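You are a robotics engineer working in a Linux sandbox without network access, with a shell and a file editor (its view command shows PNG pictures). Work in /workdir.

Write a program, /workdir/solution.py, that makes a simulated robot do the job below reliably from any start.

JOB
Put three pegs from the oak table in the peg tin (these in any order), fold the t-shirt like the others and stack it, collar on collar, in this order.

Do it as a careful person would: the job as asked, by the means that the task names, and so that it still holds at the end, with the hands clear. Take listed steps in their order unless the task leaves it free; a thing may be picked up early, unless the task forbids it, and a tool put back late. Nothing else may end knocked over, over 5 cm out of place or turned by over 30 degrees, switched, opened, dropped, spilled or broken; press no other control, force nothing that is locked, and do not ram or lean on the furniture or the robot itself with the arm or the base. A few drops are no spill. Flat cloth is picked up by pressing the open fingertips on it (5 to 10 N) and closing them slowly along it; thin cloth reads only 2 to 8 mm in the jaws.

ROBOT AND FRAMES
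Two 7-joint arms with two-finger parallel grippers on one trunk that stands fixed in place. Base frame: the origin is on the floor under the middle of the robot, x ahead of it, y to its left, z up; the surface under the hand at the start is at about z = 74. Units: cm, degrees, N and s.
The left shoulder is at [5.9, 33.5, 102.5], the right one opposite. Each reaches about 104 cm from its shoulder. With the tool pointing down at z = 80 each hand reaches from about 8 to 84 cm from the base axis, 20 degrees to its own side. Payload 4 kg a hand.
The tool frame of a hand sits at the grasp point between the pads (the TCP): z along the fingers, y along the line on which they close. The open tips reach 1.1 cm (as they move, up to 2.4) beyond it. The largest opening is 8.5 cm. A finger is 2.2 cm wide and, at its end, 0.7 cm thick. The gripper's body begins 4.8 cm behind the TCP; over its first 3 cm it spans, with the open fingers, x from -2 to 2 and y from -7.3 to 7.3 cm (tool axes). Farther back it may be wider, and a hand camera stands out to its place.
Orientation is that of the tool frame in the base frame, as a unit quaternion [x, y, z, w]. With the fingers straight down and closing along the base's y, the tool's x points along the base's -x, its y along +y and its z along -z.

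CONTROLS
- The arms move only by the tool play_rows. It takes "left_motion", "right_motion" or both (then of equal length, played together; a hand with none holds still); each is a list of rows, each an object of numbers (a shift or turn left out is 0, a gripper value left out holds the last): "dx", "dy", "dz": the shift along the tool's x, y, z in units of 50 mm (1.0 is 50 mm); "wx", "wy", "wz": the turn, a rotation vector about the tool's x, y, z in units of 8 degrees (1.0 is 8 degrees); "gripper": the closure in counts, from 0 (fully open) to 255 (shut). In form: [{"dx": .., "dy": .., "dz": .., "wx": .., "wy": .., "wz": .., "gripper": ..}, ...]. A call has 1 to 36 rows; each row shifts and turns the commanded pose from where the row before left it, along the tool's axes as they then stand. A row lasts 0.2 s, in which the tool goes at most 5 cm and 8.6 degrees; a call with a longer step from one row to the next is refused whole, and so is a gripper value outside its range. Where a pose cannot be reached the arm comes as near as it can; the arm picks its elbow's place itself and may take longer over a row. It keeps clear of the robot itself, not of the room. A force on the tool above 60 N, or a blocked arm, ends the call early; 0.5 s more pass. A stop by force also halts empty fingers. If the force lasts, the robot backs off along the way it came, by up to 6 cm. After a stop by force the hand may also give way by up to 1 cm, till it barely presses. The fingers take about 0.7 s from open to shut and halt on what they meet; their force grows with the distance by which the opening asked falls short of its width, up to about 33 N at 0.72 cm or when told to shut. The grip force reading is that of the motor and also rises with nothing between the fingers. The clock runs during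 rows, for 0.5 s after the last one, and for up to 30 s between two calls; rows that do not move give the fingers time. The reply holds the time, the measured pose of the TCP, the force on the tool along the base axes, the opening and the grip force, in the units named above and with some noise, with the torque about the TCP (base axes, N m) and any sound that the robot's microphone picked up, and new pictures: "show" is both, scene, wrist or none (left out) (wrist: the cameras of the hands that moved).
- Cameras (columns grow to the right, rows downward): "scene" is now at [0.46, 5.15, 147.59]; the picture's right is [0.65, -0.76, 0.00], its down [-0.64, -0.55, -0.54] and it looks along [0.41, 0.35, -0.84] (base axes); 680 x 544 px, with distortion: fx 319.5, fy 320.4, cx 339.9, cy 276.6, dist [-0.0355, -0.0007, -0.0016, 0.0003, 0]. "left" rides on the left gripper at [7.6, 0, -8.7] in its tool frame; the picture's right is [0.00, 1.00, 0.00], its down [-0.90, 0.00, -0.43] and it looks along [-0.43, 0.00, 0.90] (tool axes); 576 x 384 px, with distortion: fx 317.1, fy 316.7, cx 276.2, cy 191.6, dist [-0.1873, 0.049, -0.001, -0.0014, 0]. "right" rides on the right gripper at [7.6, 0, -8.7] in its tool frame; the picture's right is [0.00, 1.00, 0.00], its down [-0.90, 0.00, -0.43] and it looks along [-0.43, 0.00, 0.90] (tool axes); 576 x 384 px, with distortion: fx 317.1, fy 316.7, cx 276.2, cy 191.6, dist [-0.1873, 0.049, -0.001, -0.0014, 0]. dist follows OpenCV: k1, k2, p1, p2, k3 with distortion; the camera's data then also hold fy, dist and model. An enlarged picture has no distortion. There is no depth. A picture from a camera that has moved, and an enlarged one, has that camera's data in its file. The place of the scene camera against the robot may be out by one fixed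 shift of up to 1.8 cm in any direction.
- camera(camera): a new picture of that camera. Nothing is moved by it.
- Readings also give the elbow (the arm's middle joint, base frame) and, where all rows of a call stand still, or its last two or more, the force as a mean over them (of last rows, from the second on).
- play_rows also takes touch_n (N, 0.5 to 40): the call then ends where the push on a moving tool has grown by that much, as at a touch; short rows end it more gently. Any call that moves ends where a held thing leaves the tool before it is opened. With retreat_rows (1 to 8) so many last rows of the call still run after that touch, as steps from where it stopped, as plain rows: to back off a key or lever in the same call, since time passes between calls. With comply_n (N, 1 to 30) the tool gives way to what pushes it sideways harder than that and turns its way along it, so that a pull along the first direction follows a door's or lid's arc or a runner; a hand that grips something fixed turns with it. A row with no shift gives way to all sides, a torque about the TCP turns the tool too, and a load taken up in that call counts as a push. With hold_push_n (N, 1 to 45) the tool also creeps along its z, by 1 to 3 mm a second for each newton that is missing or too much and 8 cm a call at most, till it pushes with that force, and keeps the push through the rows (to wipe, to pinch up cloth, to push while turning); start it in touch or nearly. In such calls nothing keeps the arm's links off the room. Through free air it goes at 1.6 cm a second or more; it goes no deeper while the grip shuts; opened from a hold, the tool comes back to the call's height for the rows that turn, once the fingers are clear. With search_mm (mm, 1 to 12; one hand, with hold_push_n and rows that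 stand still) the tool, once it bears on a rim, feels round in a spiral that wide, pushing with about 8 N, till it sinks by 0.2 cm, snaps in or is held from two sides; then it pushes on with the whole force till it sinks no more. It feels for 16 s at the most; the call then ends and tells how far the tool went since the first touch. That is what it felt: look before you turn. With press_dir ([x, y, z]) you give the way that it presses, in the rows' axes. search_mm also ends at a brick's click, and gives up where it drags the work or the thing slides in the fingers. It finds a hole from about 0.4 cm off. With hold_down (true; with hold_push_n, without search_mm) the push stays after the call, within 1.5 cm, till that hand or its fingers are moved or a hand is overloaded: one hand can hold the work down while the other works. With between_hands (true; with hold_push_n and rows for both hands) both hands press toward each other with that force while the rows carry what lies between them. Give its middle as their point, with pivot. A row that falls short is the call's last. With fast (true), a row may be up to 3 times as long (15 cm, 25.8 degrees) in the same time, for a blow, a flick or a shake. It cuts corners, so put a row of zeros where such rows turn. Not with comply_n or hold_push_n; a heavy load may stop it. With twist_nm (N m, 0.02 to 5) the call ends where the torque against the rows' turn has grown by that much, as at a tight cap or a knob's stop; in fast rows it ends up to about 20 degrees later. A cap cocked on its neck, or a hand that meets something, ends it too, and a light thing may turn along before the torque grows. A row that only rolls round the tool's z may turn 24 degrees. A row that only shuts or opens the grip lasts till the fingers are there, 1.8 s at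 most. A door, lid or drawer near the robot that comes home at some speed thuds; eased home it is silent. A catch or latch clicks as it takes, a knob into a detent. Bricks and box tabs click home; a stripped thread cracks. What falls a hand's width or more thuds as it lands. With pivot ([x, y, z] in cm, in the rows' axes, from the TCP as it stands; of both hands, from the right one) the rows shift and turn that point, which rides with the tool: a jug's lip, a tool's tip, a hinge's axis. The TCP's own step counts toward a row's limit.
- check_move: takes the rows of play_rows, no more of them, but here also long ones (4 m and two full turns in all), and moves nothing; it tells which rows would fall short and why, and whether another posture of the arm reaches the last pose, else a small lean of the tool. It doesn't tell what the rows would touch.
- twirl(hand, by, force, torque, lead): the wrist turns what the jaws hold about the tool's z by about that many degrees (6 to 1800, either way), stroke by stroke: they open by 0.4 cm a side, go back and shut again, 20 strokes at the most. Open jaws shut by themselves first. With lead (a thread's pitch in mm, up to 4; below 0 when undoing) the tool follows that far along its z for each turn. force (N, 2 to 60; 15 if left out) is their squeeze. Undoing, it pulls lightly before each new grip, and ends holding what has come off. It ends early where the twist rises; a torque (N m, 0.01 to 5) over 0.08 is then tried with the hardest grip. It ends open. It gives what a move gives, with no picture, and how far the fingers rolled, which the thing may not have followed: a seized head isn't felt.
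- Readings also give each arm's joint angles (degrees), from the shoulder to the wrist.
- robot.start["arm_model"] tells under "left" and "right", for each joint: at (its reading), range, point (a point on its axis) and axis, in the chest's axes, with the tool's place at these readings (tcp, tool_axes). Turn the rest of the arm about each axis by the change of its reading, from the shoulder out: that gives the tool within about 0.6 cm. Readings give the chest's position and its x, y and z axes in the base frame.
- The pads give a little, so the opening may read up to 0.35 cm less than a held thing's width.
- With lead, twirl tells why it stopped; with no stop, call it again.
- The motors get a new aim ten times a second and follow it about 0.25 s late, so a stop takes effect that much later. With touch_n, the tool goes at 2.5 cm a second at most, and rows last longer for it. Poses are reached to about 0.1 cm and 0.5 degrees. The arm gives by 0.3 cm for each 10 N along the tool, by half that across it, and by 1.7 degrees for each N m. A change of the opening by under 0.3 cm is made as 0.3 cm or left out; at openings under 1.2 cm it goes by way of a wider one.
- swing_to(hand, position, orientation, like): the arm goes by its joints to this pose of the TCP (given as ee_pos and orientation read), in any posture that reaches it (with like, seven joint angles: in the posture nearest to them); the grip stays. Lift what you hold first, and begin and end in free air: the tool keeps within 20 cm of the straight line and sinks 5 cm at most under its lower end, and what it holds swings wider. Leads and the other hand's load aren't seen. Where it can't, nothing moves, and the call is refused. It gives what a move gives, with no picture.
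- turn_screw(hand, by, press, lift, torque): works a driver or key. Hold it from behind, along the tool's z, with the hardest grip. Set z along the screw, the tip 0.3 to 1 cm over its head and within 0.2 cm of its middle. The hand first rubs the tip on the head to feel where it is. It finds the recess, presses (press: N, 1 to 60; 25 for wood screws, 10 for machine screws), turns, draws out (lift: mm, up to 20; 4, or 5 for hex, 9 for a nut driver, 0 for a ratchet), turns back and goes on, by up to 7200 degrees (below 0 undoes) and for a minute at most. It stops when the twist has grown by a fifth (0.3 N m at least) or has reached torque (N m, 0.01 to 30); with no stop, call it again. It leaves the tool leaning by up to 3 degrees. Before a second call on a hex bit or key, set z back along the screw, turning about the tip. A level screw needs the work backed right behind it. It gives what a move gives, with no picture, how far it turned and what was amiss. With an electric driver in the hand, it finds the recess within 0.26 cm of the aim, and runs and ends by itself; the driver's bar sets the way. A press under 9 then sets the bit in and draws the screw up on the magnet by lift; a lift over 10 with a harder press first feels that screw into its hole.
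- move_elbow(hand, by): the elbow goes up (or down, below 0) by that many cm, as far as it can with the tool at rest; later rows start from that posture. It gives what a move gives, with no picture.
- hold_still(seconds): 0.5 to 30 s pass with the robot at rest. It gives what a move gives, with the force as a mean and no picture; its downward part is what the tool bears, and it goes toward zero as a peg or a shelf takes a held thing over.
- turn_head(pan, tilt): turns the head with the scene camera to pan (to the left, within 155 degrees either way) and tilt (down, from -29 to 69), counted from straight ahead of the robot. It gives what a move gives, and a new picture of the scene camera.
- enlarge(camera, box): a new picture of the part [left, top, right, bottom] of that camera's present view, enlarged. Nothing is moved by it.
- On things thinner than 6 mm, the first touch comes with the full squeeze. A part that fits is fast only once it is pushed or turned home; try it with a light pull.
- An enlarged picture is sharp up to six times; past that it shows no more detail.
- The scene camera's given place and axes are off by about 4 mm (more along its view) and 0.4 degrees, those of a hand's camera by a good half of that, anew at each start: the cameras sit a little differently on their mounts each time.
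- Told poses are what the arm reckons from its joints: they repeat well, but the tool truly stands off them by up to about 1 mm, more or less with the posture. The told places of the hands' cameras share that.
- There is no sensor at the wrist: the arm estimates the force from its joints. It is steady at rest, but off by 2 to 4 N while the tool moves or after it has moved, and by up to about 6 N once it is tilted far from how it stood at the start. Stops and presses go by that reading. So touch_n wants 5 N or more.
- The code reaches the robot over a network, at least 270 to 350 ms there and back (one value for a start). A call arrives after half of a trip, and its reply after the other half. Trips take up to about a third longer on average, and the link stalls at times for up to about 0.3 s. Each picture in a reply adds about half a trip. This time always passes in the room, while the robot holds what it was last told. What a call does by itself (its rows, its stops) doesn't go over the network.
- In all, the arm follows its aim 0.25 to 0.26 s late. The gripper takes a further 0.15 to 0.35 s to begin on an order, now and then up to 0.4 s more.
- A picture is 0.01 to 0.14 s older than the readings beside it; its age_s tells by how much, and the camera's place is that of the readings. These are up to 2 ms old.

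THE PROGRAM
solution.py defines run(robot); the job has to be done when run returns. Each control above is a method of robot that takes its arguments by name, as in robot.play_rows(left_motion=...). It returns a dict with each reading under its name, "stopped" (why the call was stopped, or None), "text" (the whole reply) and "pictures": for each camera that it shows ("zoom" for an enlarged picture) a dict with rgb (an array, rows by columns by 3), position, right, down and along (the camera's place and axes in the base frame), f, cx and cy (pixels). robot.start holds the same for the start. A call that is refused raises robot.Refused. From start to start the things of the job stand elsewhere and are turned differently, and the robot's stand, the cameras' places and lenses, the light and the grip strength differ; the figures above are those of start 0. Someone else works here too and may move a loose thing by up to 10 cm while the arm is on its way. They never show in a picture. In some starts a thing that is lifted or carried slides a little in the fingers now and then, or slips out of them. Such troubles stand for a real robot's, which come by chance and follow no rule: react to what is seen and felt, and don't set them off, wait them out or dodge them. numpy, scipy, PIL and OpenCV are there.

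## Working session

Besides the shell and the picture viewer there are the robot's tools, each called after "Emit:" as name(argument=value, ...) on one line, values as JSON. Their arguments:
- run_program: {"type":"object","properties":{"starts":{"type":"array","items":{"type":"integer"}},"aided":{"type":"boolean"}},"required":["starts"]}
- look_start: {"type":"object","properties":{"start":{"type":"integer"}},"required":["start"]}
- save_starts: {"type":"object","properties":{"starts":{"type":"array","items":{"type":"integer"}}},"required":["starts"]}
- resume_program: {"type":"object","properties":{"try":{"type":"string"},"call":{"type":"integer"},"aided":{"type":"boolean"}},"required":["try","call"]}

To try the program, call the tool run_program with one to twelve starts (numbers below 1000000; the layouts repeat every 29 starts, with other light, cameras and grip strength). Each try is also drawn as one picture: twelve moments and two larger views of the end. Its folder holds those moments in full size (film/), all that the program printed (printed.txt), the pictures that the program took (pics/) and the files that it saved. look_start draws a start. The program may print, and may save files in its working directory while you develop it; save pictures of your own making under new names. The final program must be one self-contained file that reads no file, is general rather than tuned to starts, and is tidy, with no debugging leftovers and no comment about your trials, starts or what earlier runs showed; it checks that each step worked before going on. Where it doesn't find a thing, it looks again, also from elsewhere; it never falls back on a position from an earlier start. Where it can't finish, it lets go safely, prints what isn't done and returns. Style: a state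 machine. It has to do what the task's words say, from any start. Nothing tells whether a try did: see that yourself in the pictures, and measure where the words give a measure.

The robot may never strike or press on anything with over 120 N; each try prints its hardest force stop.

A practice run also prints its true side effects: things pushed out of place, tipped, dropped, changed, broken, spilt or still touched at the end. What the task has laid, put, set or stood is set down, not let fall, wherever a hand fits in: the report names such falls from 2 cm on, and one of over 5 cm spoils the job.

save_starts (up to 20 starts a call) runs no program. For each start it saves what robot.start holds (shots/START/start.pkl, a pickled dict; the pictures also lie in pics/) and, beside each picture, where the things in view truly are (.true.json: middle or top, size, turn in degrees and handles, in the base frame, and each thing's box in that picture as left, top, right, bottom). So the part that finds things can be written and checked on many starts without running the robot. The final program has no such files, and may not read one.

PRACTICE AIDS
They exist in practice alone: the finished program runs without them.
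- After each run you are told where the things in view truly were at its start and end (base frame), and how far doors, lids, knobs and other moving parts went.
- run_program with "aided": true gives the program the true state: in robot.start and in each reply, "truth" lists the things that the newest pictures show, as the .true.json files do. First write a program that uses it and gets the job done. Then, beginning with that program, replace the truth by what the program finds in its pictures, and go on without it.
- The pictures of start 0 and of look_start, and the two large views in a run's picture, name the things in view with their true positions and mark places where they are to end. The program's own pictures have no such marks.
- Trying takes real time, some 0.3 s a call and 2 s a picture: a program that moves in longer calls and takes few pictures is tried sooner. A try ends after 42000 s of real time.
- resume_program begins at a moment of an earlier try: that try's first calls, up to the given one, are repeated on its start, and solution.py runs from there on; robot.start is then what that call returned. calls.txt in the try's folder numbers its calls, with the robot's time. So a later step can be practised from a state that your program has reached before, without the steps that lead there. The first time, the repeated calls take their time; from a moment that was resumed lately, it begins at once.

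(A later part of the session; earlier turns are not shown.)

Emit:
run_program(starts=[19,20,16,21,17,7], aided=true)

```text
start 19: the program crashed; ended at 460 s after 157 calls; force stops 0; side effects: none; picture: runs/008_start19/film.png
truly, at the start (base frame, cm): peg middle [59.2, 37.3, 74.8], turned 76.0 degrees; dolly tin top [33.2, -25.5, 74.4], turned -96.0 degrees; peg middle [35.8, -2.1, 74.8], turned 89.0 degrees; peg middle [62.0, -15.6, 74.8], turned 60.0 degrees; white t-shirt middle [53.8, 13.2, 77.3], its own corners (two of the hem, then the upper outer ends) [[50.8, 14.2, 77.3], [53.3, 9.7, 74.1], [56.5, 19.1, 74.1], [57.8, 1.7, 74.1]], the middle of its top edge [58.8, 10.9, 74.1], 18% lying open; peg tin middle [33.2, -25.5, 76.2], turned -96.0 degrees; folded white t-shirt middle [56.6, -36.7, 77.1], turned -98.0 degrees; folded white t-shirt middle [57.5, -37.1, 75.0], turned -101.0 degrees
truly, at the end (base frame, cm): peg middle [31.0, -25.1, 75.2], turned -94.0 degrees; dolly tin top [33.2, -25.5, 74.4], turned -96.0 degrees; peg middle [34.9, -25.7, 75.2], turned 84.0 degrees; peg middle [32.6, -25.7, 75.2], turned 87.0 degrees; white t-shirt middle [64.8, 19.7, 75.6], its own corners (two of the hem, then the upper outer ends) [[77.2, 22.0, 74.2], [71.2, 12.1, 75.6], [58.5, 11.7, 77.0], [69.0, 34.7, 74.9]], the middle of its top edge [67.1, 18.5, 77.0], 28% lying open
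Traceback (most recent call last):
  File "solution.py", line 397, in run
    unfold(g,25. if c==57.8 else 22.,20.);fold(g)
                                          ~~~~^^^
  File "solution.py", line 379, in fold
    K=g.K();pile=max(g.thing('folded white t-shirt'),key=lambda t:t['centre'][2]);pv=heading(pile['yaw']+90);pc=V(*pile['centre'][:2])
                 ~~~^^^^^^^^^^^^^^^^^^^^^^^^^^^^^^^^^^^^^^^^^^^^^^^^^^^^^^^^^^^^^
ValueError: max() iterable argument is empty

start 20: the program ran to its end; ended at 471 s after 158 calls; force stops 0; side effects: none; picture: runs/008_start20/film.png
truly, at the start (base frame, cm): peg middle [28.1, -1.7, 74.8], turned -19.0 degrees; dolly tin top [32.4, -33.1, 74.4], turned -104.0 degrees; peg middle [43.7, 35.7, 74.8], turned -37.0 degrees; peg middle [49.7, -3.9, 74.8], turned -98.0 degrees; white t-shirt middle [52.4, 16.0, 77.3], its own corners (two of the hem, then the upper outer ends) [[49.9, 18.1, 77.3], [50.7, 13.0, 74.1], [57.0, 20.7, 74.1], [52.2, 3.9, 74.1]], the middle of its top edge [56.3, 12.2, 74.1], 19% lying open; folded white t-shirt middle [55.8, -29.1, 77.1], turned -95.0 degrees; folded white t-shirt middle [56.7, -29.2, 75.0], turned -98.0 degrees; peg tin middle [32.4, -33.1, 76.2], turned -104.0 degrees
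truly, at the end (base frame, cm): peg middle [30.2, -32.8, 75.2], turned -100.0 degrees; dolly tin top [32.4, -33.1, 74.4], turned -104.0 degrees; peg middle [34.1, -33.4, 75.2], turned -104.0 degrees; peg middle [32.2, -33.4, 75.2], turned -104.0 degrees; white t-shirt middle [57.7, 22.2, 75.0], its own corners (two of the hem, then the upper outer ends) [[79.1, 18.4, 75.6], [78.0, 15.6, 76.0], [53.0, 18.1, 76.0], [48.0, 28.9, 74.9]], the middle of its top edge [36.5, 26.7, 74.4], 52% lying open
no cloth

start 16: the program crashed; ended at 405 s after 138 calls; force stops 0; side effects: none; picture: runs/008_start16/film.png
truly, at the start (base frame, cm): peg middle [29.5, -3.0, 74.8], turned -142.0 degrees; dolly tin top [31.2, -23.8, 74.4], turned -98.0 degrees; peg middle [48.3, -13.4, 74.8], turned 93.0 degrees; peg middle [46.9, 28.9, 74.8], turned -153.0 degrees; white t-shirt middle [50.5, 8.8, 77.3], its own corners (two of the hem, then the upper outer ends) [[47.5, 9.8, 77.3], [50.2, 5.4, 74.1], [53.0, 14.9, 74.1], [55.0, -2.5, 74.1]], the middle of its top edge [55.6, 6.7, 74.1], 18% lying open; peg tin middle [31.2, -23.8, 76.2], turned -98.0 degrees; folded white t-shirt middle [56.0, -33.1, 77.1], turned -102.0 degrees; folded white t-shirt middle [57.0, -33.4, 75.0], turned -105.0 degrees
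truly, at the end (base frame, cm): peg middle [29.0, -23.6, 75.2], turned -96.0 degrees; dolly tin top [31.2, -23.8, 74.4], turned -98.0 degrees; peg middle [32.7, -24.2, 75.2], turned 81.0 degrees; peg middle [30.9, -23.7, 76.1], turned 83.0 degrees; white t-shirt middle [66.4, 14.1, 75.6], its own corners (two of the hem, then the upper outer ends) [[77.6, 28.2, 75.4], [75.6, 2.1, 74.9], [58.5, 0.4, 74.4], [66.0, 14.3, 74.5]], the middle of its top edge [70.6, 16.4, 76.9], 29% lying open
Traceback (most recent call last):
  File "solution.py", line 397, in run
    unfold(g,25. if c==57.8 else 22.,20.);fold(g)
                                          ~~~~^^^
  File "solution.py", line 379, in fold
    K=g.K();pile=max(g.thing('folded white t-shirt'),key=lambda t:t['centre'][2]);pv=heading(pile['yaw']+90);pc=V(*pile['centre'][:2])
                 ~~~^^^^^^^^^^^^^^^^^^^^^^^^^^^^^^^^^^^^^^^^^^^^^^^^^^^^^^^^^^^^^
ValueError: max() iterable argument is empty

start 21: the program ran to its end; ended at 210 s after 77 calls; force stops 0; side effects: sailor top on the floor; picture: runs/008_start21/film.png
truly, at the start (base frame, cm): peg middle [55.3, 39.5, 74.8], turned 41.0 degrees; dolly tin top [30.1, -36.3, 74.4], turned -88.0 degrees; peg middle [29.6, 5.1, 74.8], turned -142.0 degrees; peg middle [36.7, -8.0, 74.8], turned -55.0 degrees; white t-shirt middle [53.3, 14.6, 77.3], its own corners (two of the hem, then the upper outer ends) [[50.2, 15.2, 77.3], [53.4, 11.2, 74.1], [55.1, 20.9, 74.1], [59.1, 4.0, 74.1]], the middle of its top edge [58.7, 13.2, 74.1], 18% lying open; folded white t-shirt middle [55.9, -34.0, 77.1], turned -65.0 degrees; folded white t-shirt middle [56.7, -33.2, 75.0], turned -68.0 degrees; peg tin middle [30.1, -36.3, 76.2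], turned -88.0 degrees
truly, at the end (base frame, cm): peg middle [27.0, -36.6, 75.2], turned -86.0 degrees; dolly tin top [30.1, -36.3, 74.4], turned -88.0 degrees; peg middle [32.8, -36.5, 75.2], turned 92.0 degrees; peg middle [29.3, -36.3, 75.2], turned -88.0 degrees
clump

start 17: the program ran to its end; ended at 437 s after 150 calls; force stops 0; side effects: none; picture: runs/008_start17/film.png
truly, at the start (base frame, cm): peg middle [50.5, -6.0, 74.8], turned 136.0 degrees; dolly tin top [34.6, -26.1, 74.4], turned -179.0 degrees; peg middle [69.8, 29.1, 74.8], turned -148.0 degrees; peg middle [64.5, -5.4, 74.8], turned -143.0 degrees; white t-shirt middle [57.8, 13.8, 77.3], its own corners (two of the hem, then the upper outer ends) [[54.7, 14.6, 77.3], [57.6, 10.4, 74.1], [60.0, 20.0, 74.1], [62.9, 2.8, 74.1]], the middle of its top edge [63.0, 12.0, 74.1], 18% lying open; peg tin middle [34.6, -26.1, 76.2], turned -179.0 degrees; folded white t-shirt middle [58.9, -25.1, 77.1], turned -102.0 degrees; folded white t-shirt middle [59.9, -25.4, 75.0], turned -104.0 degrees
truly, at the end (base frame, cm): peg middle [34.6, -23.6, 75.2], turned 176.0 degrees; dolly tin top [34.6, -26.1, 74.4], turned -179.0 degrees; peg middle [34.5, -27.7, 75.2], turned -179.0 degrees; peg middle [34.8, -25.2, 75.2], turned 177.0 degrees; white t-shirt middle [57.4, 27.5, 74.7], its own corners (two of the hem, then the upper outer ends) [[83.8, 34.3, 74.2], [80.4, 20.3, 76.2], [53.7, 22.5, 74.9], [49.6, 49.1, 74.6]], the middle of its top edge [34.6, 26.8, 74.2], 63% lying open
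no cloth

start 7: the program crashed; ended at 485 s after 157 calls; force stops 0; side effects: none; picture: runs/008_start7/film.png
truly, at the start (base frame, cm): peg middle [60.0, 40.7, 74.8], turned -8.0 degrees; dolly tin top [29.4, -28.5, 74.4], turned -95.0 degrees; peg middle [34.3, -0.2, 74.8], turned 50.0 degrees; peg middle [28.6, 14.9, 74.8], turned 61.0 degrees; white t-shirt middle [54.7, 10.3, 77.3], its own corners (two of the hem, then the upper outer ends) [[51.6, 11.1, 77.3], [54.5, 6.9, 74.1], [57.0, 16.4, 74.1], [59.6, -0.8, 74.1]], the middle of its top edge [59.9, 8.4, 74.1], 18% lying open; folded white t-shirt middle [52.2, -21.2, 77.1], turned -88.0 degrees; folded white t-shirt middle [53.1, -20.7, 75.0], turned -90.0 degrees; peg tin middle [29.4, -28.5, 76.2], turned -95.0 degrees
truly, at the end (base frame, cm): peg middle [27.3, -28.1, 75.2], turned -94.0 degrees; dolly tin top [29.4, -28.5, 74.4], turned -95.0 degrees; peg middle [30.9, -28.7, 75.2], turned 85.0 degrees; peg middle [29.1, -28.9, 76.1], turned -94.0 degrees; white t-shirt middle [59.5, 22.9, 75.8], its own corners (two of the hem, then the upper outer ends) [[66.4, 18.0, 74.7], [62.7, 17.2, 77.5], [51.4, 19.4, 76.2], [58.1, 34.2, 74.1]], the middle of its top edge [61.4, 20.9, 76.9], 23% lying open
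Traceback (most recent call last):
  File "solution.py", line 397, in run
    unfold(g,25. if c==57.8 else 22.,20.);fold(g)
                                          ~~~~^^^
  File "solution.py", line 379, in fold
    K=g.K();pile=max(g.thing('folded white t-shirt'),key=lambda t:t['centre'][2]);pv=heading(pile['yaw']+90);pc=V(*pile['centre'][:2])
                 ~~~^^^^^^^^^^^^^^^^^^^^^^^^^^^^^^^^^^^^^^^^^^^^^^^^^^^^^^^^^^^^^
ValueError: max() iterable argument is empty
```

```bash
cd /workdir && for s in 19 20 16 21 17 7; do echo == $s; grep -E "SHIRT|PAIR|MISS|TROUBLE|SLEEVE|blue|skip|TWO|S,Hh|peg moved" runs/008_start$s/log.txt | cut -c1-260; tail -1 runs/008_start$s/log.txt | cut -c1-100; done
```

```text
== 19
  SHIRT start [[50.8, 14.2, 77.3], [53.3, 9.7, 74.1], [56.5, 19.1, 74.1], [57.8, 1.7, 74.1]] [58.8, 10.9, 74.1] open 0.18 top 85.3 12=5.1 34=17.4 14=14.3 23=9.9 24=9.2 13=7.5 [('corners', [[45.4, 7.3, 74.2], [57.8, 1.7, 74.1], [65.7, 15.9, 75.1], [44.6, 20.8, 
  SHIRT A [[43.2, 7.8, 77.0], [52.1, -1.6, 74.2], [49.7, -5.1, 75.6], [46.9, 44.5, 74.5]] [49.7, 18.5, 77.4] open 0.35 top 80.1 12=12.9 34=49.7 14=36.9 23=4.2 24=46.4 13=14.4 [('corners', [[44.2, 44.8, 74.2], [34.7, 8.1, 75.3], [53.9, -3.8, 75.4], [47.8, 44.8,
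PAIR 4 3
  SHIRT taut 48.6 [[25.9, 13.5, 93.3], [31.7, -4.3, 114.4], [28.5, -5.4, 114.5], [29.4, 44.6, 114.5]] [33.6, 20.2, 115.9] open 0.21 top 119.3 12=18.7 34=50.0 14=31.3 23=3.4 24=49.0 13=19.1 [('corners', [[26.7, 45.0, 113.0], [27.6, -6.3, 115.0], [32.2, -5.5, 11
  SHIRT B43 [[50.3, 12.8, 75.2], [73.7, -5.0, 74.5], [72.2, -5.2, 75.8], [72.0, 44.5, 74.5]] [78.2, 19.8, 74.2] open 0.46 top 78.1 12=29.4 34=49.7 14=38.4 23=1.5 24=49.5 13=28.3 [('corners', [[50.0, 13.1, 74.2], [73.4, -6.1, 74.5], [80.0, 25.3, 74.2], [70.6, 4
PAIR 1 4
  SHIRT taut 37.8 [[28.4, 0.0, 115.8], [29.6, -2.3, 82.9], [33.3, 27.4, 74.6], [29.9, 39.3, 114.7]] [26.0, 39.6, 93.4] open 0.1 top 116.9 12=2.6 34=12.4 14=39.3 23=29.9 24=41.6 13=27.8 [('corners', [[26.2, 39.9, 94.3], [28.1, -2.0, 84.3], [30.5, -2.3, 83.4], [
  SHIRT B14 [[75.7, 1.2, 75.1], [43.4, -5.4, 74.3], [39.7, 28.2, 74.7], [72.6, 38.5, 74.9]] [51.5, 42.1, 74.6] open 0.83 top 78.2 12=33.0 34=34.5 14=37.4 23=33.8 24=52.7 13=45.0 [('corners', [[39.5, 36.3, 75.0], [43.4, -5.4, 74.3], [76.6, 1.2, 74.4], [74.4, 38
S,Hh 48 35.41300531487804
blue 0.0
  SHIRT taut 30.9 [[29.0, 35.8, 123.5], [26.3, 3.0, 123.3], [28.5, 2.3, 85.8], [24.8, 40.9, 86.6]] [24.3, 21.1, 78.5] open 0.11 top 124.2 12=32.9 34=38.8 14=6.6 23=2.3 24=37.9 13=33.5 [('corners', [[23.2, 41.5, 87.7], [23.4, 4.1, 88.4], [29.5, 1.9, 86.6], [27.
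  SHIRT D [[79.1, 34.8, 75.3], [78.1, 4.9, 74.1], [47.2, 2.0, 74.1], [42.0, 40.7, 75.3]] [33.5, 20.3, 74.2] open 0.87 top 76.9 12=29.9 34=39.0 14=37.6 23=31.0 24=50.8 13=45.8 [('corners', [[38.9, 2.0, 74.8], [78.8, 5.2, 74.7], [79.9, 35.1, 74.9], [41.9, 43.3, 
blue 0.0
SLEEVE 4 off 4.764576305823132 19.61495258905202 14.958358867201975 75.3
  SHIRT E [[80.3, 36.0, 74.8], [76.7, 5.3, 74.2], [44.6, 4.2, 74.1], [43.6, 45.0, 75.4]] [33.0, 26.4, 74.2] open 0.89 top 76.7 12=30.9 34=40.8 14=37.8 23=32.1 24=51.7 13=47.8 [('corners', [[36.3, 7.6, 74.5], [77.2, 5.4, 75.0], [80.9, 36.4, 74.2], [43.5, 47.6, 
SLEEVE 3 off 5.213867842328412 20.286244371784736 15.455177126128318 74.1
  SHIRT E [[77.5, 32.5, 74.9], [73.2, 2.4, 74.2], [41.1, 0.6, 74.6], [42.3, 41.2, 75.4]] [30.3, 22.9, 74.2] open 0.88 top 76.7 12=30.4 34=40.6 14=36.3 23=32.2 24=49.6 13=48.4 [('corners', [[33.1, 4.2, 74.1], [73.2, 1.5, 74.4], [78.0, 32.9, 74.2], [42.4, 43.8, 
  SHIRT F [[77.4, 32.8, 74.5], [73.2, 2.4, 74.2], [40.8, 0.8, 74.6], [42.0, 32.2, 76.4]] [29.6, 23.2, 74.2] open 0.78 top 77.5 12=30.7 34=31.4 14=35.4 23=32.4 24=43.1 13=48.6 [('corners', [[32.5, 33.1, 74.4], [32.6, 4.5, 74.2], [73.2, 1.5, 74.4], [77.5, 33.7, 
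  SHIRT F [[76.7, 24.0, 75.8], [73.4, 2.8, 74.2], [40.8, 0.8, 74.6], [42.1, 32.2, 76.4]] [29.6, 23.2, 74.2] open 0.74 top 78.0 12=21.5 34=31.4 14=35.6 23=32.7 24=42.9 13=42.7 [('corners', [[32.6, 4.5, 74.3], [73.8, 2.1, 74.7], [75.7, 27.2, 75.1], [32.5, 33.1, 
  SHIRT F [[76.0, 22.8, 75.8], [67.7, 2.4, 74.2], [44.4, 13.7, 76.3], [42.1, 31.4, 76.4]] [29.6, 22.6, 74.2] open 0.55 top 78.2 12=22.0 34=17.8 14=35.0 23=25.9 24=38.7 13=32.9 [('corners', [[28.7, 14.2, 74.5], [67.7, 1.4, 74.2], [75.3, 25.9, 75.0], [32.4, 32.6
  SHIRT F [[75.9, 21.8, 75.7], [69.7, 11.6, 76.1], [44.5, 13.5, 76.3], [42.1, 31.4, 76.4]] [29.6, 22.6, 74.2] open 0.5 top 78.1 12=11.9 34=18.1 14=35.1 23=25.3 24=34.0 13=32.5 [('corners', [[28.8, 14.3, 74.6], [71.5, 9.4, 74.9], [75.4, 24.7, 74.8], [32.4, 32.6
  SHIRT G [[77.2, 22.0, 74.2], [71.2, 12.1, 75.6], [58.5, 11.7, 77.0], [69.0, 34.7, 74.9]] [67.1, 18.5, 77.0] open 0.28 top 79.6 12=11.6 34=25.3 14=15.1 23=12.7 24=22.7 13=21.3 [('corners', [[54.0, 10.5, 77.0], [69.0, 7.2, 75.9], [75.9, 28.4, 76.2], [59.2, 32.
#157 play_rows17 ['fast'] t=460.1 real=5735 l:[20.2, 76.9, 104.1] ln0 j3=8 F[-0.4, -0.9, 0.0] o0.0 r
== 20
  SHIRT start [[49.9, 18.1, 77.3], [50.7, 13.0, 74.1], [57.0, 20.7, 74.1], [52.2, 3.9, 74.1]] [56.3, 12.2, 74.1] open 0.19 top 85.3 12=5.2 34=17.5 14=14.4 23=9.9 24=9.2 13=7.6 [('corners', [[42.5, 13.5, 74.2], [52.2, 3.9, 74.1], [64.5, 14.4, 75.1], [46.5, 26.4
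  SHIRT A [[46.6, 6.9, 76.6], [45.6, -6.1, 75.2], [50.7, -5.5, 75.5], [47.4, 44.4, 74.8]] [46.1, 17.1, 78.0] open 0.34 top 80.8 12=13.0 34=50.0 14=37.5 23=5.1 24=50.5 13=13.1 [('corners', [[44.8, 44.8, 74.6], [40.7, -2.4, 74.7], [54.0, -4.1, 75.2], [46.3, 45.5
PAIR 4 2
  SHIRT taut 56.4 [[24.4, 14.2, 97.2], [28.1, -9.5, 115.2], [25.8, 8.3, 84.7], [29.0, 49.5, 114.1]] [26.8, 34.7, 94.2] open 0.16 top 116.7 12=24.0 34=41.3 14=35.6 23=17.9 24=59.0 13=6.1 [('corners', [[28.2, 49.6, 113.2], [27.0, -9.2, 115.5], [30.9, -6.9, 116.1
  SHIRT B42 [[52.7, 13.8, 75.5], [72.6, -8.6, 75.0], [39.6, 9.4, 74.7], [70.6, 48.8, 75.1]] [49.8, 36.0, 74.2] open 0.65 top 76.4 12=30.0 34=50.1 14=39.3 23=37.6 24=57.4 13=13.8 [('corners', [[45.0, 32.7, 74.2], [39.6, 8.3, 74.6], [73.1, -8.4, 74.2], [72.4, 47
PAIR 3 4
  SHIRT taut 52.3 [[31.6, 37.8, 82.8], [29.6, 4.1, 80.2], [27.5, -7.7, 115.2], [29.9, 46.8, 114.5]] [29.8, 20.2, 107.3] open 0.12 top 116.1 12=33.8 34=54.6 14=9.2 23=12.0 24=42.7 13=45.7 [('corners', [[28.7, 46.6, 114.3], [27.6, -8.3, 115.6], [28.3, -8.2, 115.
  SHIRT B34 [[41.7, 38.2, 74.2], [40.0, 3.2, 75.2], [71.8, -5.5, 75.4], [74.2, 46.0, 75.4]] [65.1, 20.7, 74.6] open 0.71 top 76.6 12=35.0 34=51.6 14=33.4 23=33.0 24=54.8 13=53.1 [('corners', [[40.0, 3.2, 75.2], [73.1, -6.2, 75.1], [75.7, 45.7, 74.6], [41.7, 38
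S,Hh 51.55589200081791 32.13397449780616
blue 0.09195402298850575
  SHIRT taut 35.7 [[25.5, 37.5, 122.4], [26.4, 0.6, 122.5], [24.8, 3.1, 84.3], [25.7, 38.7, 84.8]] [26.4, 21.3, 77.1] open 0.11 top 123.7 12=36.9 34=35.6 14=1.2 23=3.0 24=38.1 13=34.4 [('corners', [[26.5, 40.6, 84.9], [26.4, 0.6, 122.5], [31.6, 2.6, 84.1], [30
  SHIRT D [[79.9, 32.4, 76.6], [74.8, 2.3, 76.1], [40.0, -3.0, 74.3], [42.7, 44.4, 75.9]] [32.8, 23.1, 74.5] open 0.9 top 76.6 12=30.5 34=47.5 14=39.1 23=35.2 24=52.9 13=53.3 [('corners', [[40.0, -3.0, 74.3], [76.0, 1.9, 75.1], [80.6, 32.3, 75.7], [43.7, 46.2,
blue 0.0
SLEEVE 4 off 8.17624763052779 20.881455193491835 15.264501302040626 75.9
  SHIRT E [[81.2, 32.5, 76.5], [73.7, 1.9, 76.1], [37.6, 0.0, 74.2], [48.6, 47.5, 75.0]] [35.6, 28.2, 74.9] open 0.91 top 76.5 12=31.5 34=48.8 14=35.9 23=36.1 24=52.1 13=54.4 [('corners', [[38.2, -0.8, 74.2], [76.3, 2.4, 75.1], [81.8, 32.3, 75.6], [45.9, 45.9,
SLEEVE 3 off 2.510306842795783 26.191915728787432 15.752856883752866 74.2
  SHIRT F [[77.5, 17.8, 74.5], [73.9, 2.3, 76.1], [37.6, 0.0, 74.3], [51.5, 46.0, 75.0]] [36.3, 28.4, 75.0] open 0.8 top 77.6 12=15.9 34=48.1 14=38.4 23=36.4 24=49.1 13=43.7 [('corners', [[36.6, 34.4, 74.2], [38.2, -0.8, 74.2], [76.5, 2.7, 75.1], [53.8, 46.8, 
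  SHIRT F [[77.5, 17.7, 74.5], [73.9, 2.3, 76.1], [37.6, 0.0, 74.3], [47.2, 29.6, 74.9]] [36.2, 28.3, 74.8] open 0.73 top 77.8 12=15.8 34=31.1 14=32.6 23=36.4 24=38.2 13=43.6 [('corners', [[37.6, 0.0, 74.3], [75.1, 1.6, 75.1], [80.2, 22.4, 74.4], [41.5, 38.4, 
  SHIRT F [[77.9, 17.8, 74.5], [77.5, 14.9, 76.2], [43.8, 1.4, 74.3], [47.3, 29.5, 74.9]] [36.3, 27.9, 74.8] open 0.59 top 77.8 12=2.9 34=28.3 14=32.8 23=36.3 24=33.5 13=37.8 [('corners', [[36.5, 34.0, 74.2], [43.8, 1.4, 74.3], [78.9, 8.7, 75.1], [67.3, 30.9, 
  SHIRT F [[77.9, 17.8, 74.5], [77.4, 15.0, 76.2], [51.5, 19.2, 76.0], [47.3, 29.6, 74.9]] [36.1, 28.2, 74.5] open 0.5 top 78.6 12=2.8 34=11.2 14=32.8 23=26.2 24=33.5 13=26.4 [('corners', [[35.7, 17.9, 75.3], [78.8, 8.7, 75.1], [80.5, 21.3, 74.3], [42.2, 38.9,
MISS
  SHIRT miss [[78.4, 18.0, 74.4], [77.7, 15.4, 76.2], [52.1, 18.8, 76.0], [47.5, 29.4, 74.9]] [36.3, 27.7, 74.5] open 0.5 top 78.6 12=2.7 34=11.6 14=32.9 23=25.8 24=33.3 13=26.3 [('corners', [[35.7, 18.1, 76.4], [79.0, 8.6, 74.2], [80.9, 22.6, 74.4], [42.2, 38
MISS
  SHIRT miss [[79.1, 18.4, 75.6], [78.0, 15.6, 76.0], [53.0, 18.1, 76.0], [48.0, 28.9, 74.9]] [36.5, 26.7, 74.4] open 0.52 top 78.6 12=3.0 34=11.9 14=32.8 23=25.1 24=32.8 13=26.1 [('corners', [[37.0, 16.5, 75.4], [79.7, 9.2, 74.2], [81.5, 23.1, 74.5], [42.0, 3
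TROUBLE no cloth
  SHIRT end [[79.1, 18.4, 75.6], [78.0, 15.6, 76.0], [53.0, 18.1, 76.0], [48.0, 28.9, 74.9]] [36.5, 26.7, 74.4] open 0.52 top 78.6 12=3.0 34=11.9 14=32.8 23=25.1 24=32.8 13=26.1 [('corners', [[37.0, 16.5, 75.4], [79.7, 9.2, 74.2], [81.5, 23.1, 74.5], [42.0, 37
#158 enlarge
== 16
  SHIRT start [[47.5, 9.8, 77.3], [50.2, 5.4, 74.1], [53.0, 14.9, 74.1], [55.0, -2.5, 74.1]] [55.6, 6.7, 74.1] open 0.18 top 85.3 12=5.2 34=17.5 14=14.4 23=9.9 24=9.2 13=7.5 [('corners', [[42.4, 2.7, 74.2], [55.0, -2.5, 74.1], [62.3, 11.9, 75.1], [42.3, 16.5, 
  SHIRT A [[45.7, 7.3, 76.5], [50.9, -1.7, 74.7], [45.4, -4.0, 75.3], [45.9, 45.8, 75.6]] [38.3, 22.4, 74.5] open 0.42 top 77.8 12=10.4 34=49.8 14=38.5 23=6.0 24=47.8 13=11.3 [('corners', [[44.5, 45.6, 74.2], [45.8, -4.9, 74.2], [57.8, 2.8, 75.9], [46.7, 46.1,
PAIR 4 3
  SHIRT taut 47.8 [[26.4, 12.3, 93.9], [30.8, -4.5, 112.4], [28.3, -5.1, 114.9], [29.5, 44.4, 114.6]] [23.9, 21.6, 111.4] open 0.25 top 116.5 12=17.4 34=49.5 14=32.2 23=2.6 24=48.9 13=17.5 [('corners', [[26.5, 42.9, 113.9], [27.9, -5.6, 114.7], [33.7, -3.1, 11
  SHIRT B43 [[51.7, 12.2, 74.8], [73.2, -4.0, 74.7], [71.4, -4.6, 75.7], [72.6, 44.3, 74.4]] [64.8, 21.4, 76.8] open 0.4 top 78.3 12=26.9 34=48.9 14=38.3 23=1.9 24=48.3 13=25.9 [('corners', [[69.4, 42.8, 74.4], [60.0, 0.5, 75.1], [75.5, -4.2, 74.7], [73.8, 44.
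PAIR 1 4
  SHIRT taut 40.1 [[28.2, -1.3, 115.9], [29.1, -2.5, 85.2], [30.5, 31.8, 75.0], [29.1, 40.9, 114.5]] [28.8, 38.9, 99.2] open 0.14 top 116.6 12=1.5 34=9.2 14=42.2 23=34.3 24=43.4 13=33.2 [('corners', [[27.2, 40.4, 113.9], [27.9, -1.6, 114.9], [30.0, -2.9, 85.3]
  SHIRT B14 [[71.7, 0.9, 76.7], [45.1, -3.4, 74.7], [33.3, 32.5, 75.0], [70.2, 39.4, 74.9]] [60.1, 42.0, 74.8] open 0.8 top 77.7 12=26.9 34=37.5 14=38.5 23=37.8 24=49.6 13=49.7 [('corners', [[33.0, 32.7, 74.3], [44.0, -3.5, 75.0], [73.2, -0.9, 75.0], [76.3, 37
S,Hh 48 37.78449056087049
blue 0.0
  SHIRT taut 26.3 [[28.7, 32.0, 123.3], [26.7, 6.0, 124.4], [27.9, 6.8, 87.0], [25.7, 37.0, 86.7]] [24.5, 26.6, 80.1] open 0.1 top 124.7 12=26.1 34=30.3 14=5.8 23=1.4 24=31.0 13=25.2 [('corners', [[21.4, 9.2, 85.5], [27.5, 5.3, 123.0], [32.1, 37.8, 86.8], [24.
  SHIRT D [[79.8, 32.2, 75.5], [79.4, 8.2, 74.3], [46.9, 6.9, 74.1], [43.1, 37.8, 74.6]] [35.3, 27.2, 74.2] open 0.69 top 77.7 12=24.0 34=31.1 14=37.1 23=32.5 24=46.8 13=41.5 [('corners', [[40.2, 6.3, 75.2], [79.1, 7.2, 74.2], [81.8, 33.1, 75.1], [34.3, 33.0, 
blue 0.0
SLEEVE 4 off 7.081127035471183 16.989307203798422 12.001666550942 74.6
  SHIRT E [[79.6, 32.3, 75.7], [79.3, 8.1, 74.4], [46.7, 6.9, 74.2], [42.8, 44.4, 75.2]] [34.9, 28.5, 74.2] open 0.75 top 77.7 12=24.2 34=37.7 14=38.7 23=32.6 24=51.5 13=41.6 [('corners', [[39.7, 7.6, 74.6], [79.1, 7.2, 74.2], [81.6, 33.2, 75.1], [43.2, 44.8, 
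SLEEVE 3 off 11.53463219080634 13.70493870145331 12.100929716348242 74.2
  SHIRT E [[75.6, 26.5, 75.3], [74.6, 0.4, 74.4], [42.4, -2.6, 74.1], [43.9, 43.8, 74.4]] [31.1, 19.1, 74.2] open 0.87 top 76.8 12=26.1 34=46.4 14=36.1 23=32.3 24=53.2 13=44.1 [('corners', [[34.8, -0.9, 74.6], [74.3, -0.6, 74.3], [77.9, 28.0, 74.2], [43.9, 43.
  SHIRT F2 [[74.6, 28.3, 75.4], [75.1, 0.8, 74.4], [42.3, -2.6, 74.1], [46.4, 13.5, 75.3]] [31.3, 19.9, 74.2] open 0.6 top 77.4 12=27.5 34=16.6 14=31.8 23=33.0 24=31.4 13=44.7 [('corners', [[30.6, 24.4, 75.6], [35.4, -1.1, 74.5], [74.8, -0.2, 74.3], [74.6, 28.
  SHIRT F2 [[74.5, 28.5, 75.3], [74.5, 2.7, 75.1], [45.1, 1.9, 74.1], [46.9, 13.2, 75.3]] [31.4, 18.1, 74.2] open 0.51 top 77.7 12=25.8 34=11.4 14=31.6 23=29.4 24=29.5 13=39.6 [('corners', [[30.3, 22.6, 75.6], [37.8, -0.6, 74.7], [74.5, 2.6, 74.2], [75.0, 28.1
  SHIRT G [[77.6, 28.2, 75.4], [75.6, 2.1, 74.9], [58.5, 0.4, 74.4], [66.0, 14.3, 74.5]] [70.6, 16.4, 76.9] open 0.29 top 79.4 12=26.2 34=15.8 14=18.1 23=17.2 24=15.5 13=33.7 [('corners', [[57.4, 1.2, 75.3], [75.5, 1.4, 74.3], [77.7, 28.5, 74.4], [60.3, 25.9, 
#138 play_rows16 ['fast'] t=404.6 real=5280 l:[20.4, 77.0, 104.2] ln0 j3=14 F[0.7, 0.3, -1.1] o0.0 r
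== 21
  SHIRT start [[50.2, 15.2, 77.3], [53.4, 11.2, 74.1], [55.1, 20.9, 74.1], [59.1, 4.0, 74.1]] [58.7, 13.2, 74.1] open 0.18 top 85.3 12=5.1 34=17.4 14=14.3 23=9.8 24=9.2 13=7.5 [('corners', [[46.0, 7.6, 74.2], [59.1, 4.0, 74.1], [64.7, 19.2, 75.1], [43.1, 20.8,
  SHIRT A [[47.5, 8.5, 77.1], [48.8, -3.5, 74.3], [50.9, -4.9, 75.4], [47.7, 45.3, 75.6]] [42.4, 18.4, 77.4] open 0.33 top 78.3 12=12.1 34=50.3 14=36.8 23=2.5 24=48.8 13=13.8 [('corners', [[35.9, 7.2, 74.2], [53.7, -4.2, 75.0], [47.7, 45.3, 75.6], [44.2, 44.9,
PAIR 4 3
  SHIRT taut 52.8 [[22.9, 59.6, 79.8], [23.5, 45.6, 74.2], [38.3, 48.1, 73.8], [29.1, 47.7, 114.7]] [32.7, 43.8, 91.6] open 0.14 top 115.9 12=14.0 34=9.2 14=13.4 23=15.0 24=6.0 13=19.2 [('corners', [[19.4, 54.9, 78.7], [29.0, 41.4, 95.8], [38.3, 47.1, 74.2], [
  SHIRT B43 [[63.2, 40.3, 0.8], [73.8, 53.0, 0.1], [70.9, 48.5, 0.1], [82.1, 42.7, 0.7]] [63.1, 44.1, 2.8] open 0.18 top 8.3 12=16.5 34=12.6 14=19.1 23=5.4 24=13.2 13=11.2 [('corners', [[59.7, 51.2, 0.8], [64.3, 38.6, 2.3], [83.2, 40.7, 1.8], [78.6, 51.8, 2.7]
TROUBLE clump
  SHIRT end [[63.2, 40.3, 0.8], [73.8, 53.0, 0.1], [70.9, 48.5, 0.1], [82.1, 42.7, 0.7]] [63.1, 44.1, 2.8] open 0.18 top 8.3 12=16.5 34=12.6 14=19.1 23=5.4 24=13.2 13=11.2 [('corners', [[59.7, 51.2, 0.8], [64.3, 38.6, 2.3], [83.2, 40.7, 1.8], [78.6, 51.8, 2.7]
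#77 enlarge
== 17
  SHIRT start [[54.7, 14.6, 77.3], [57.6, 10.4, 74.1], [60.0, 20.0, 74.1], [62.9, 2.8, 74.1]] [63.0, 12.0, 74.1] open 0.18 top 85.3 12=5.1 34=17.4 14=14.4 23=9.9 24=9.3 13=7.6 [('corners', [[50.0, 7.2, 74.2], [62.9, 2.8, 74.1], [69.4, 17.6, 75.1], [49.1, 21.1,
  SHIRT A [[42.0, 7.0, 75.1], [49.6, -5.2, 74.3], [49.1, -5.2, 75.8], [46.5, 44.9, 75.7]] [42.9, 19.2, 77.6] open 0.38 top 78.2 12=14.4 34=50.2 14=38.2 23=0.5 24=50.2 13=14.1 [('corners', [[44.7, 45.5, 74.3], [49.3, -6.0, 74.5], [57.1, 0.7, 75.0], [47.4, 45.3,
PAIR 4 2
  SHIRT taut 48.1 [[28.9, 13.6, 91.5], [31.8, -5.0, 113.8], [31.2, -5.3, 114.8], [31.9, 44.2, 114.7]] [34.9, 20.8, 115.3] open 0.19 top 119.4 12=18.8 34=49.5 14=30.7 23=0.7 24=49.2 13=19.0 [('corners', [[31.0, 45.5, 112.0], [30.0, -5.5, 115.0], [35.3, -3.4, 11
  SHIRT B42 [[51.8, 13.4, 75.0], [74.5, -4.3, 74.2], [74.4, -4.9, 75.2], [75.0, 45.0, 74.6]] [78.0, 20.7, 74.1] open 0.45 top 77.8 12=28.8 34=49.9 14=39.2 23=0.6 24=49.3 13=29.1 [('corners', [[67.8, 40.1, 74.6], [62.4, 0.3, 75.2], [78.6, -3.9, 74.9], [76.4, 45
PAIR 1 4
  SHIRT taut 39.5 [[30.9, -0.9, 115.0], [31.8, -3.2, 83.5], [36.9, 28.4, 74.3], [32.7, 40.9, 114.3]] [31.6, 40.4, 94.8] open 0.12 top 116.6 12=2.5 34=13.2 14=41.8 23=32.0 24=44.1 13=29.9 [('corners', [[32.6, 42.4, 100.4], [30.2, -2.4, 86.2], [32.8, -3.4, 84.0]
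  SHIRT B14 [[78.8, 0.8, 76.1], [47.6, -5.5, 75.3], [44.9, 28.9, 74.3], [72.8, 39.6, 74.9]] [57.3, 41.9, 74.3] open 0.82 top 77.4 12=31.8 34=29.9 14=39.3 23=34.5 24=51.7 13=44.0 [('corners', [[43.9, 36.7, 75.0], [47.5, -5.5, 74.2], [79.6, 0.5, 75.5], [76.4, 38
S,Hh 48 36.73691193295232
blue 0.0
  SHIRT taut 32.2 [[32.0, 36.5, 124.8], [29.1, 2.8, 123.8], [30.0, 1.9, 86.4], [25.8, 39.2, 85.6]] [29.6, 21.7, 79.1] open 0.14 top 125.2 12=33.8 34=37.5 14=6.8 23=1.3 24=36.5 13=34.7 [('corners', [[25.1, 40.0, 87.7], [26.9, 2.7, 91.8], [30.5, 1.0, 87.2], [31.
  SHIRT D [[83.6, 36.7, 74.4], [81.2, 6.1, 74.7], [50.5, 0.2, 74.1], [45.7, 44.2, 74.9]] [36.5, 20.6, 74.2] open 0.9 top 77.5 12=30.7 34=44.3 14=38.6 23=31.3 24=52.1 13=49.3 [('corners', [[41.0, 3.6, 75.6], [80.1, 4.5, 74.7], [83.6, 36.7, 74.4], [45.5, 44.9, 7
blue 0.0
SLEEVE 4 off 4.450068315494935 19.860576310285357 15.346986674914396 74.9
  SHIRT E [[83.4, 38.2, 74.3], [80.1, 7.6, 74.7], [47.6, 1.1, 74.4], [48.0, 48.3, 75.0]] [35.8, 25.2, 74.2] open 0.93 top 77.0 12=30.8 34=47.2 14=36.8 23=33.1 24=51.8 13=51.6 [('corners', [[39.8, 6.8, 74.9], [79.2, 5.8, 74.8], [83.4, 38.2, 74.3], [45.3, 47.3, 
SLEEVE 3 off 5.292589926632823 25.33593874558051 15.388713396512395 74.4
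  SHIRT E [[83.1, 34.9, 74.4], [75.9, 4.7, 74.8], [43.5, 2.9, 74.4], [48.3, 48.5, 74.9]] [34.4, 26.2, 74.2] open 0.91 top 76.9 12=31.0 34=45.9 14=37.4 23=32.4 24=51.8 13=50.9 [('corners', [[37.1, 6.8, 74.8], [74.8, 3.0, 74.8], [83.1, 34.9, 74.4], [47.5, 49.0, 
  SHIRT F2 [[83.3, 34.8, 74.3], [75.9, 4.7, 74.8], [43.5, 2.9, 74.4], [48.3, 49.0, 74.6]] [34.4, 26.3, 74.2] open 0.91 top 76.9 12=31.0 34=46.3 14=37.8 23=32.4 24=52.2 13=51.0 [('corners', [[36.5, 7.9, 74.9], [74.8, 3.0, 74.8], [83.3, 34.8, 74.3], [47.8, 49.9,
  SHIRT F2 [[83.8, 34.6, 74.3], [79.5, 17.5, 76.1], [53.3, 22.8, 74.9], [48.8, 48.9, 74.6]] [34.4, 26.5, 74.2] open 0.64 top 78.6 12=17.6 34=26.5 14=37.8 23=26.7 24=43.9 13=32.7 [('corners', [[33.0, 21.0, 75.4], [79.5, 13.0, 75.1], [83.8, 34.6, 74.3], [48.3, 4
MISS
  SHIRT miss [[83.7, 34.6, 74.2], [80.2, 19.4, 76.1], [53.5, 22.5, 74.9], [49.2, 49.0, 74.6]] [34.5, 26.7, 74.2] open 0.64 top 78.6 12=15.6 34=26.8 14=37.4 23=26.9 24=42.9 13=32.5 [('corners', [[32.9, 21.2, 75.5], [80.6, 14.7, 75.1], [83.7, 34.6, 74.2], [48.6,
MISS
  SHIRT miss [[83.8, 34.3, 74.2], [80.4, 20.3, 76.2], [53.7, 22.5, 74.9], [49.6, 49.1, 74.6]] [34.6, 26.8, 74.2] open 0.63 top 78.6 12=14.4 34=26.9 14=37.3 23=26.8 24=42.2 13=32.3 [('corners', [[33.0, 21.5, 75.6], [81.1, 15.7, 75.2], [83.8, 34.3, 74.2], [49.0,
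TROUBLE no cloth
  SHIRT end [[83.8, 34.3, 74.2], [80.4, 20.3, 76.2], [53.7, 22.5, 74.9], [49.6, 49.1, 74.6]] [34.6, 26.8, 74.2] open 0.63 top 78.6 12=14.4 34=26.9 14=37.3 23=26.8 24=42.2 13=32.3 [('corners', [[33.0, 21.5, 75.6], [81.1, 15.7, 75.2], [83.8, 34.3, 74.2], [49.0, 
#150 enlarge
== 7
  SHIRT start [[51.6, 11.1, 77.3], [54.5, 6.9, 74.1], [57.0, 16.4, 74.1], [59.6, -0.8, 74.1]] [59.9, 8.4, 74.1] open 0.18 top 85.3 12=5.1 34=17.4 14=14.3 23=9.8 24=9.2 13=7.6 [('corners', [[46.8, 3.9, 74.2], [59.6, -0.8, 74.1], [66.4, 13.9, 75.1], [45.0, 17.2,
  SHIRT A [[44.4, 8.3, 76.2], [43.7, -3.2, 74.2], [52.4, -1.2, 76.7], [47.5, 44.5, 75.6]] [51.3, 19.4, 75.9] open 0.34 top 79.9 12=11.5 34=46.0 14=36.3 23=8.9 24=47.9 13=12.4 [('corners', [[43.3, -3.4, 75.2], [52.6, -1.6, 75.7], [47.9, 44.6, 74.9], [42.9, 43.8
PAIR 4 2
  SHIRT taut 57.1 [[26.0, 14.4, 97.1], [28.6, -10.2, 115.2], [29.5, 10.3, 85.2], [28.5, 50.1, 112.8]] [30.7, 36.0, 96.5] open 0.16 top 116.7 12=24.7 34=39.8 14=35.8 23=20.5 24=60.3 13=5.4 [('corners', [[27.6, -10.4, 115.2], [28.6, -10.2, 115.2], [30.5, 49.6, 1
  SHIRT B42 [[53.5, 13.5, 75.7], [71.5, -9.8, 74.7], [42.4, 11.3, 74.2], [69.2, 46.9, 74.6]] [54.6, 37.0, 74.2] open 0.57 top 77.3 12=29.4 34=44.6 14=36.9 23=35.9 24=56.7 13=11.3 [('corners', [[49.6, 34.2, 74.2], [42.5, 10.3, 74.2], [72.3, -9.4, 74.2], [73.4, 
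PAIR 3 4
  SHIRT taut 51.6 [[30.9, 36.7, 82.7], [29.0, 3.8, 80.4], [27.6, -7.2, 115.2], [29.5, 46.3, 114.4]] [28.5, 20.4, 108.1] open 0.13 top 116.3 12=33.0 34=53.5 14=9.7 23=11.1 24=42.5 13=44.0 [('corners', [[28.9, 46.6, 114.2], [27.0, -7.3, 115.2], [28.3, -7.0, 114.
  SHIRT B34 [[41.2, 38.0, 74.2], [41.1, 3.2, 75.4], [75.3, -3.8, 75.0], [74.6, 47.4, 75.1]] [65.8, 22.2, 74.6] open 0.71 top 76.6 12=34.8 34=51.2 14=34.7 23=34.9 24=55.5 13=53.9 [('corners', [[41.2, 38.0, 74.2], [41.1, 3.2, 75.4], [75.9, -4.2, 74.8], [76.1, 47
S,Hh 51.20478493266034 33.796412188789596
blue 0.0019817677368212444
  SHIRT taut 34.0 [[25.5, 36.8, 122.5], [26.1, 1.5, 122.2], [24.9, 3.7, 86.7], [26.5, 37.6, 86.4]] [27.5, 22.7, 78.6] open 0.13 top 124.3 12=35.3 34=33.9 14=1.3 23=2.5 24=36.1 13=33.1 [('corners', [[27.1, 41.0, 86.4], [24.4, 3.2, 86.3], [31.7, 3.5, 85.4], [31.
  SHIRT D [[75.6, 37.2, 75.2], [74.8, 2.6, 75.5], [45.8, -3.1, 74.5], [43.5, 40.4, 75.6]] [35.7, 22.2, 74.2] open 0.85 top 76.2 12=34.6 34=43.6 14=32.3 23=29.6 24=49.1 13=50.1 [('corners', [[45.4, -3.8, 74.2], [78.2, 3.3, 74.6], [79.0, 36.9, 74.7], [44.4, 44.0
blue 0.0
SLEEVE 4 off 6.064082235124261 19.761770421434605 17.30462365958879 75.6
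  SHIRT E [[74.5, 39.9, 75.2], [70.1, 5.6, 75.5], [41.4, 1.6, 74.6], [43.2, 46.5, 76.6]] [33.7, 29.1, 74.2] open 0.86 top 76.8 12=34.6 34=44.9 14=32.0 23=29.0 24=49.0 13=50.6 [('corners', [[41.1, 0.9, 74.3], [73.7, 5.7, 74.7], [77.9, 39.2, 74.7], [43.9, 49.6, 
SLEEVE 3 off 5.87956913799376 24.909730811838813 17.290532091292043 74.6
  SHIRT E [[73.0, 36.1, 75.2], [64.9, 2.7, 75.5], [35.0, 1.4, 74.9], [43.2, 45.7, 76.2]] [31.9, 29.2, 74.2] open 0.86 top 76.4 12=34.4 34=45.1 14=31.3 23=29.9 24=48.2 13=51.5 [('corners', [[35.0, 1.4, 74.9], [68.5, 2.6, 74.7], [76.3, 35.1, 74.7], [44.2, 49.0, 
  SHIRT F [[71.1, 36.0, 76.1], [64.3, 3.1, 75.5], [34.7, 2.5, 74.8], [41.4, 35.4, 76.4]] [30.1, 29.5, 74.2] open 0.71 top 77.9 12=33.6 34=33.6 14=29.7 23=29.6 24=39.6 13=49.5 [('corners', [[30.4, 35.2, 74.2], [35.2, 1.9, 74.6], [68.0, 2.7, 74.8], [74.5, 35.8, 
  SHIRT F [[66.4, 17.6, 74.9], [64.7, 3.6, 75.7], [34.7, 2.5, 74.8], [42.0, 34.8, 76.7]] [30.3, 29.8, 74.2] open 0.62 top 78.1 12=14.1 34=33.1 14=29.9 23=30.0 24=38.6 13=35.1 [('corners', [[30.8, 35.7, 74.2], [35.2, 1.9, 74.6], [68.4, 3.3, 74.7], [72.9, 25.1, 
  SHIRT F [[65.7, 17.4, 75.0], [61.4, 6.2, 76.8], [42.0, 21.3, 75.6], [41.9, 34.8, 76.6]] [30.3, 29.6, 74.2] open 0.46 top 78.1 12=12.0 34=13.5 14=29.5 23=24.6 24=34.6 13=24.0 [('corners', [[29.9, 18.6, 74.9], [63.9, 4.3, 75.1], [72.7, 24.5, 76.6], [30.7, 35.4
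  SHIRT F [[66.3, 18.2, 74.6], [62.1, 17.5, 77.7], [42.4, 20.9, 75.6], [41.9, 34.9, 76.5]] [30.3, 29.5, 74.2] open 0.42 top 78.1 12=4.3 34=14.0 14=29.6 23=20.0 24=26.7 13=24.1 [('corners', [[30.0, 18.7, 75.0], [70.6, 13.8, 75.2], [73.1, 25.7, 76.3], [30.7, 35.
  SHIRT G [[66.4, 18.0, 74.7], [62.7, 17.2, 77.5], [51.4, 19.4, 76.2], [58.1, 34.2, 74.1]] [61.4, 20.9, 76.9] open 0.23 top 79.9 12=3.8 34=16.2 14=18.2 23=11.5 24=17.6 13=15.1 [('corners', [[49.1, 16.0, 77.5], [70.7, 13.4, 75.0], [73.3, 25.6, 76.0], [57.0, 35.
#157 play_rows17 ['fast'] t=484.4 real=6174 l:[20.1, 76.8, 104.3] ln0 j3=13 F[2.5, 0.6, -1.3] o0.0 r
```

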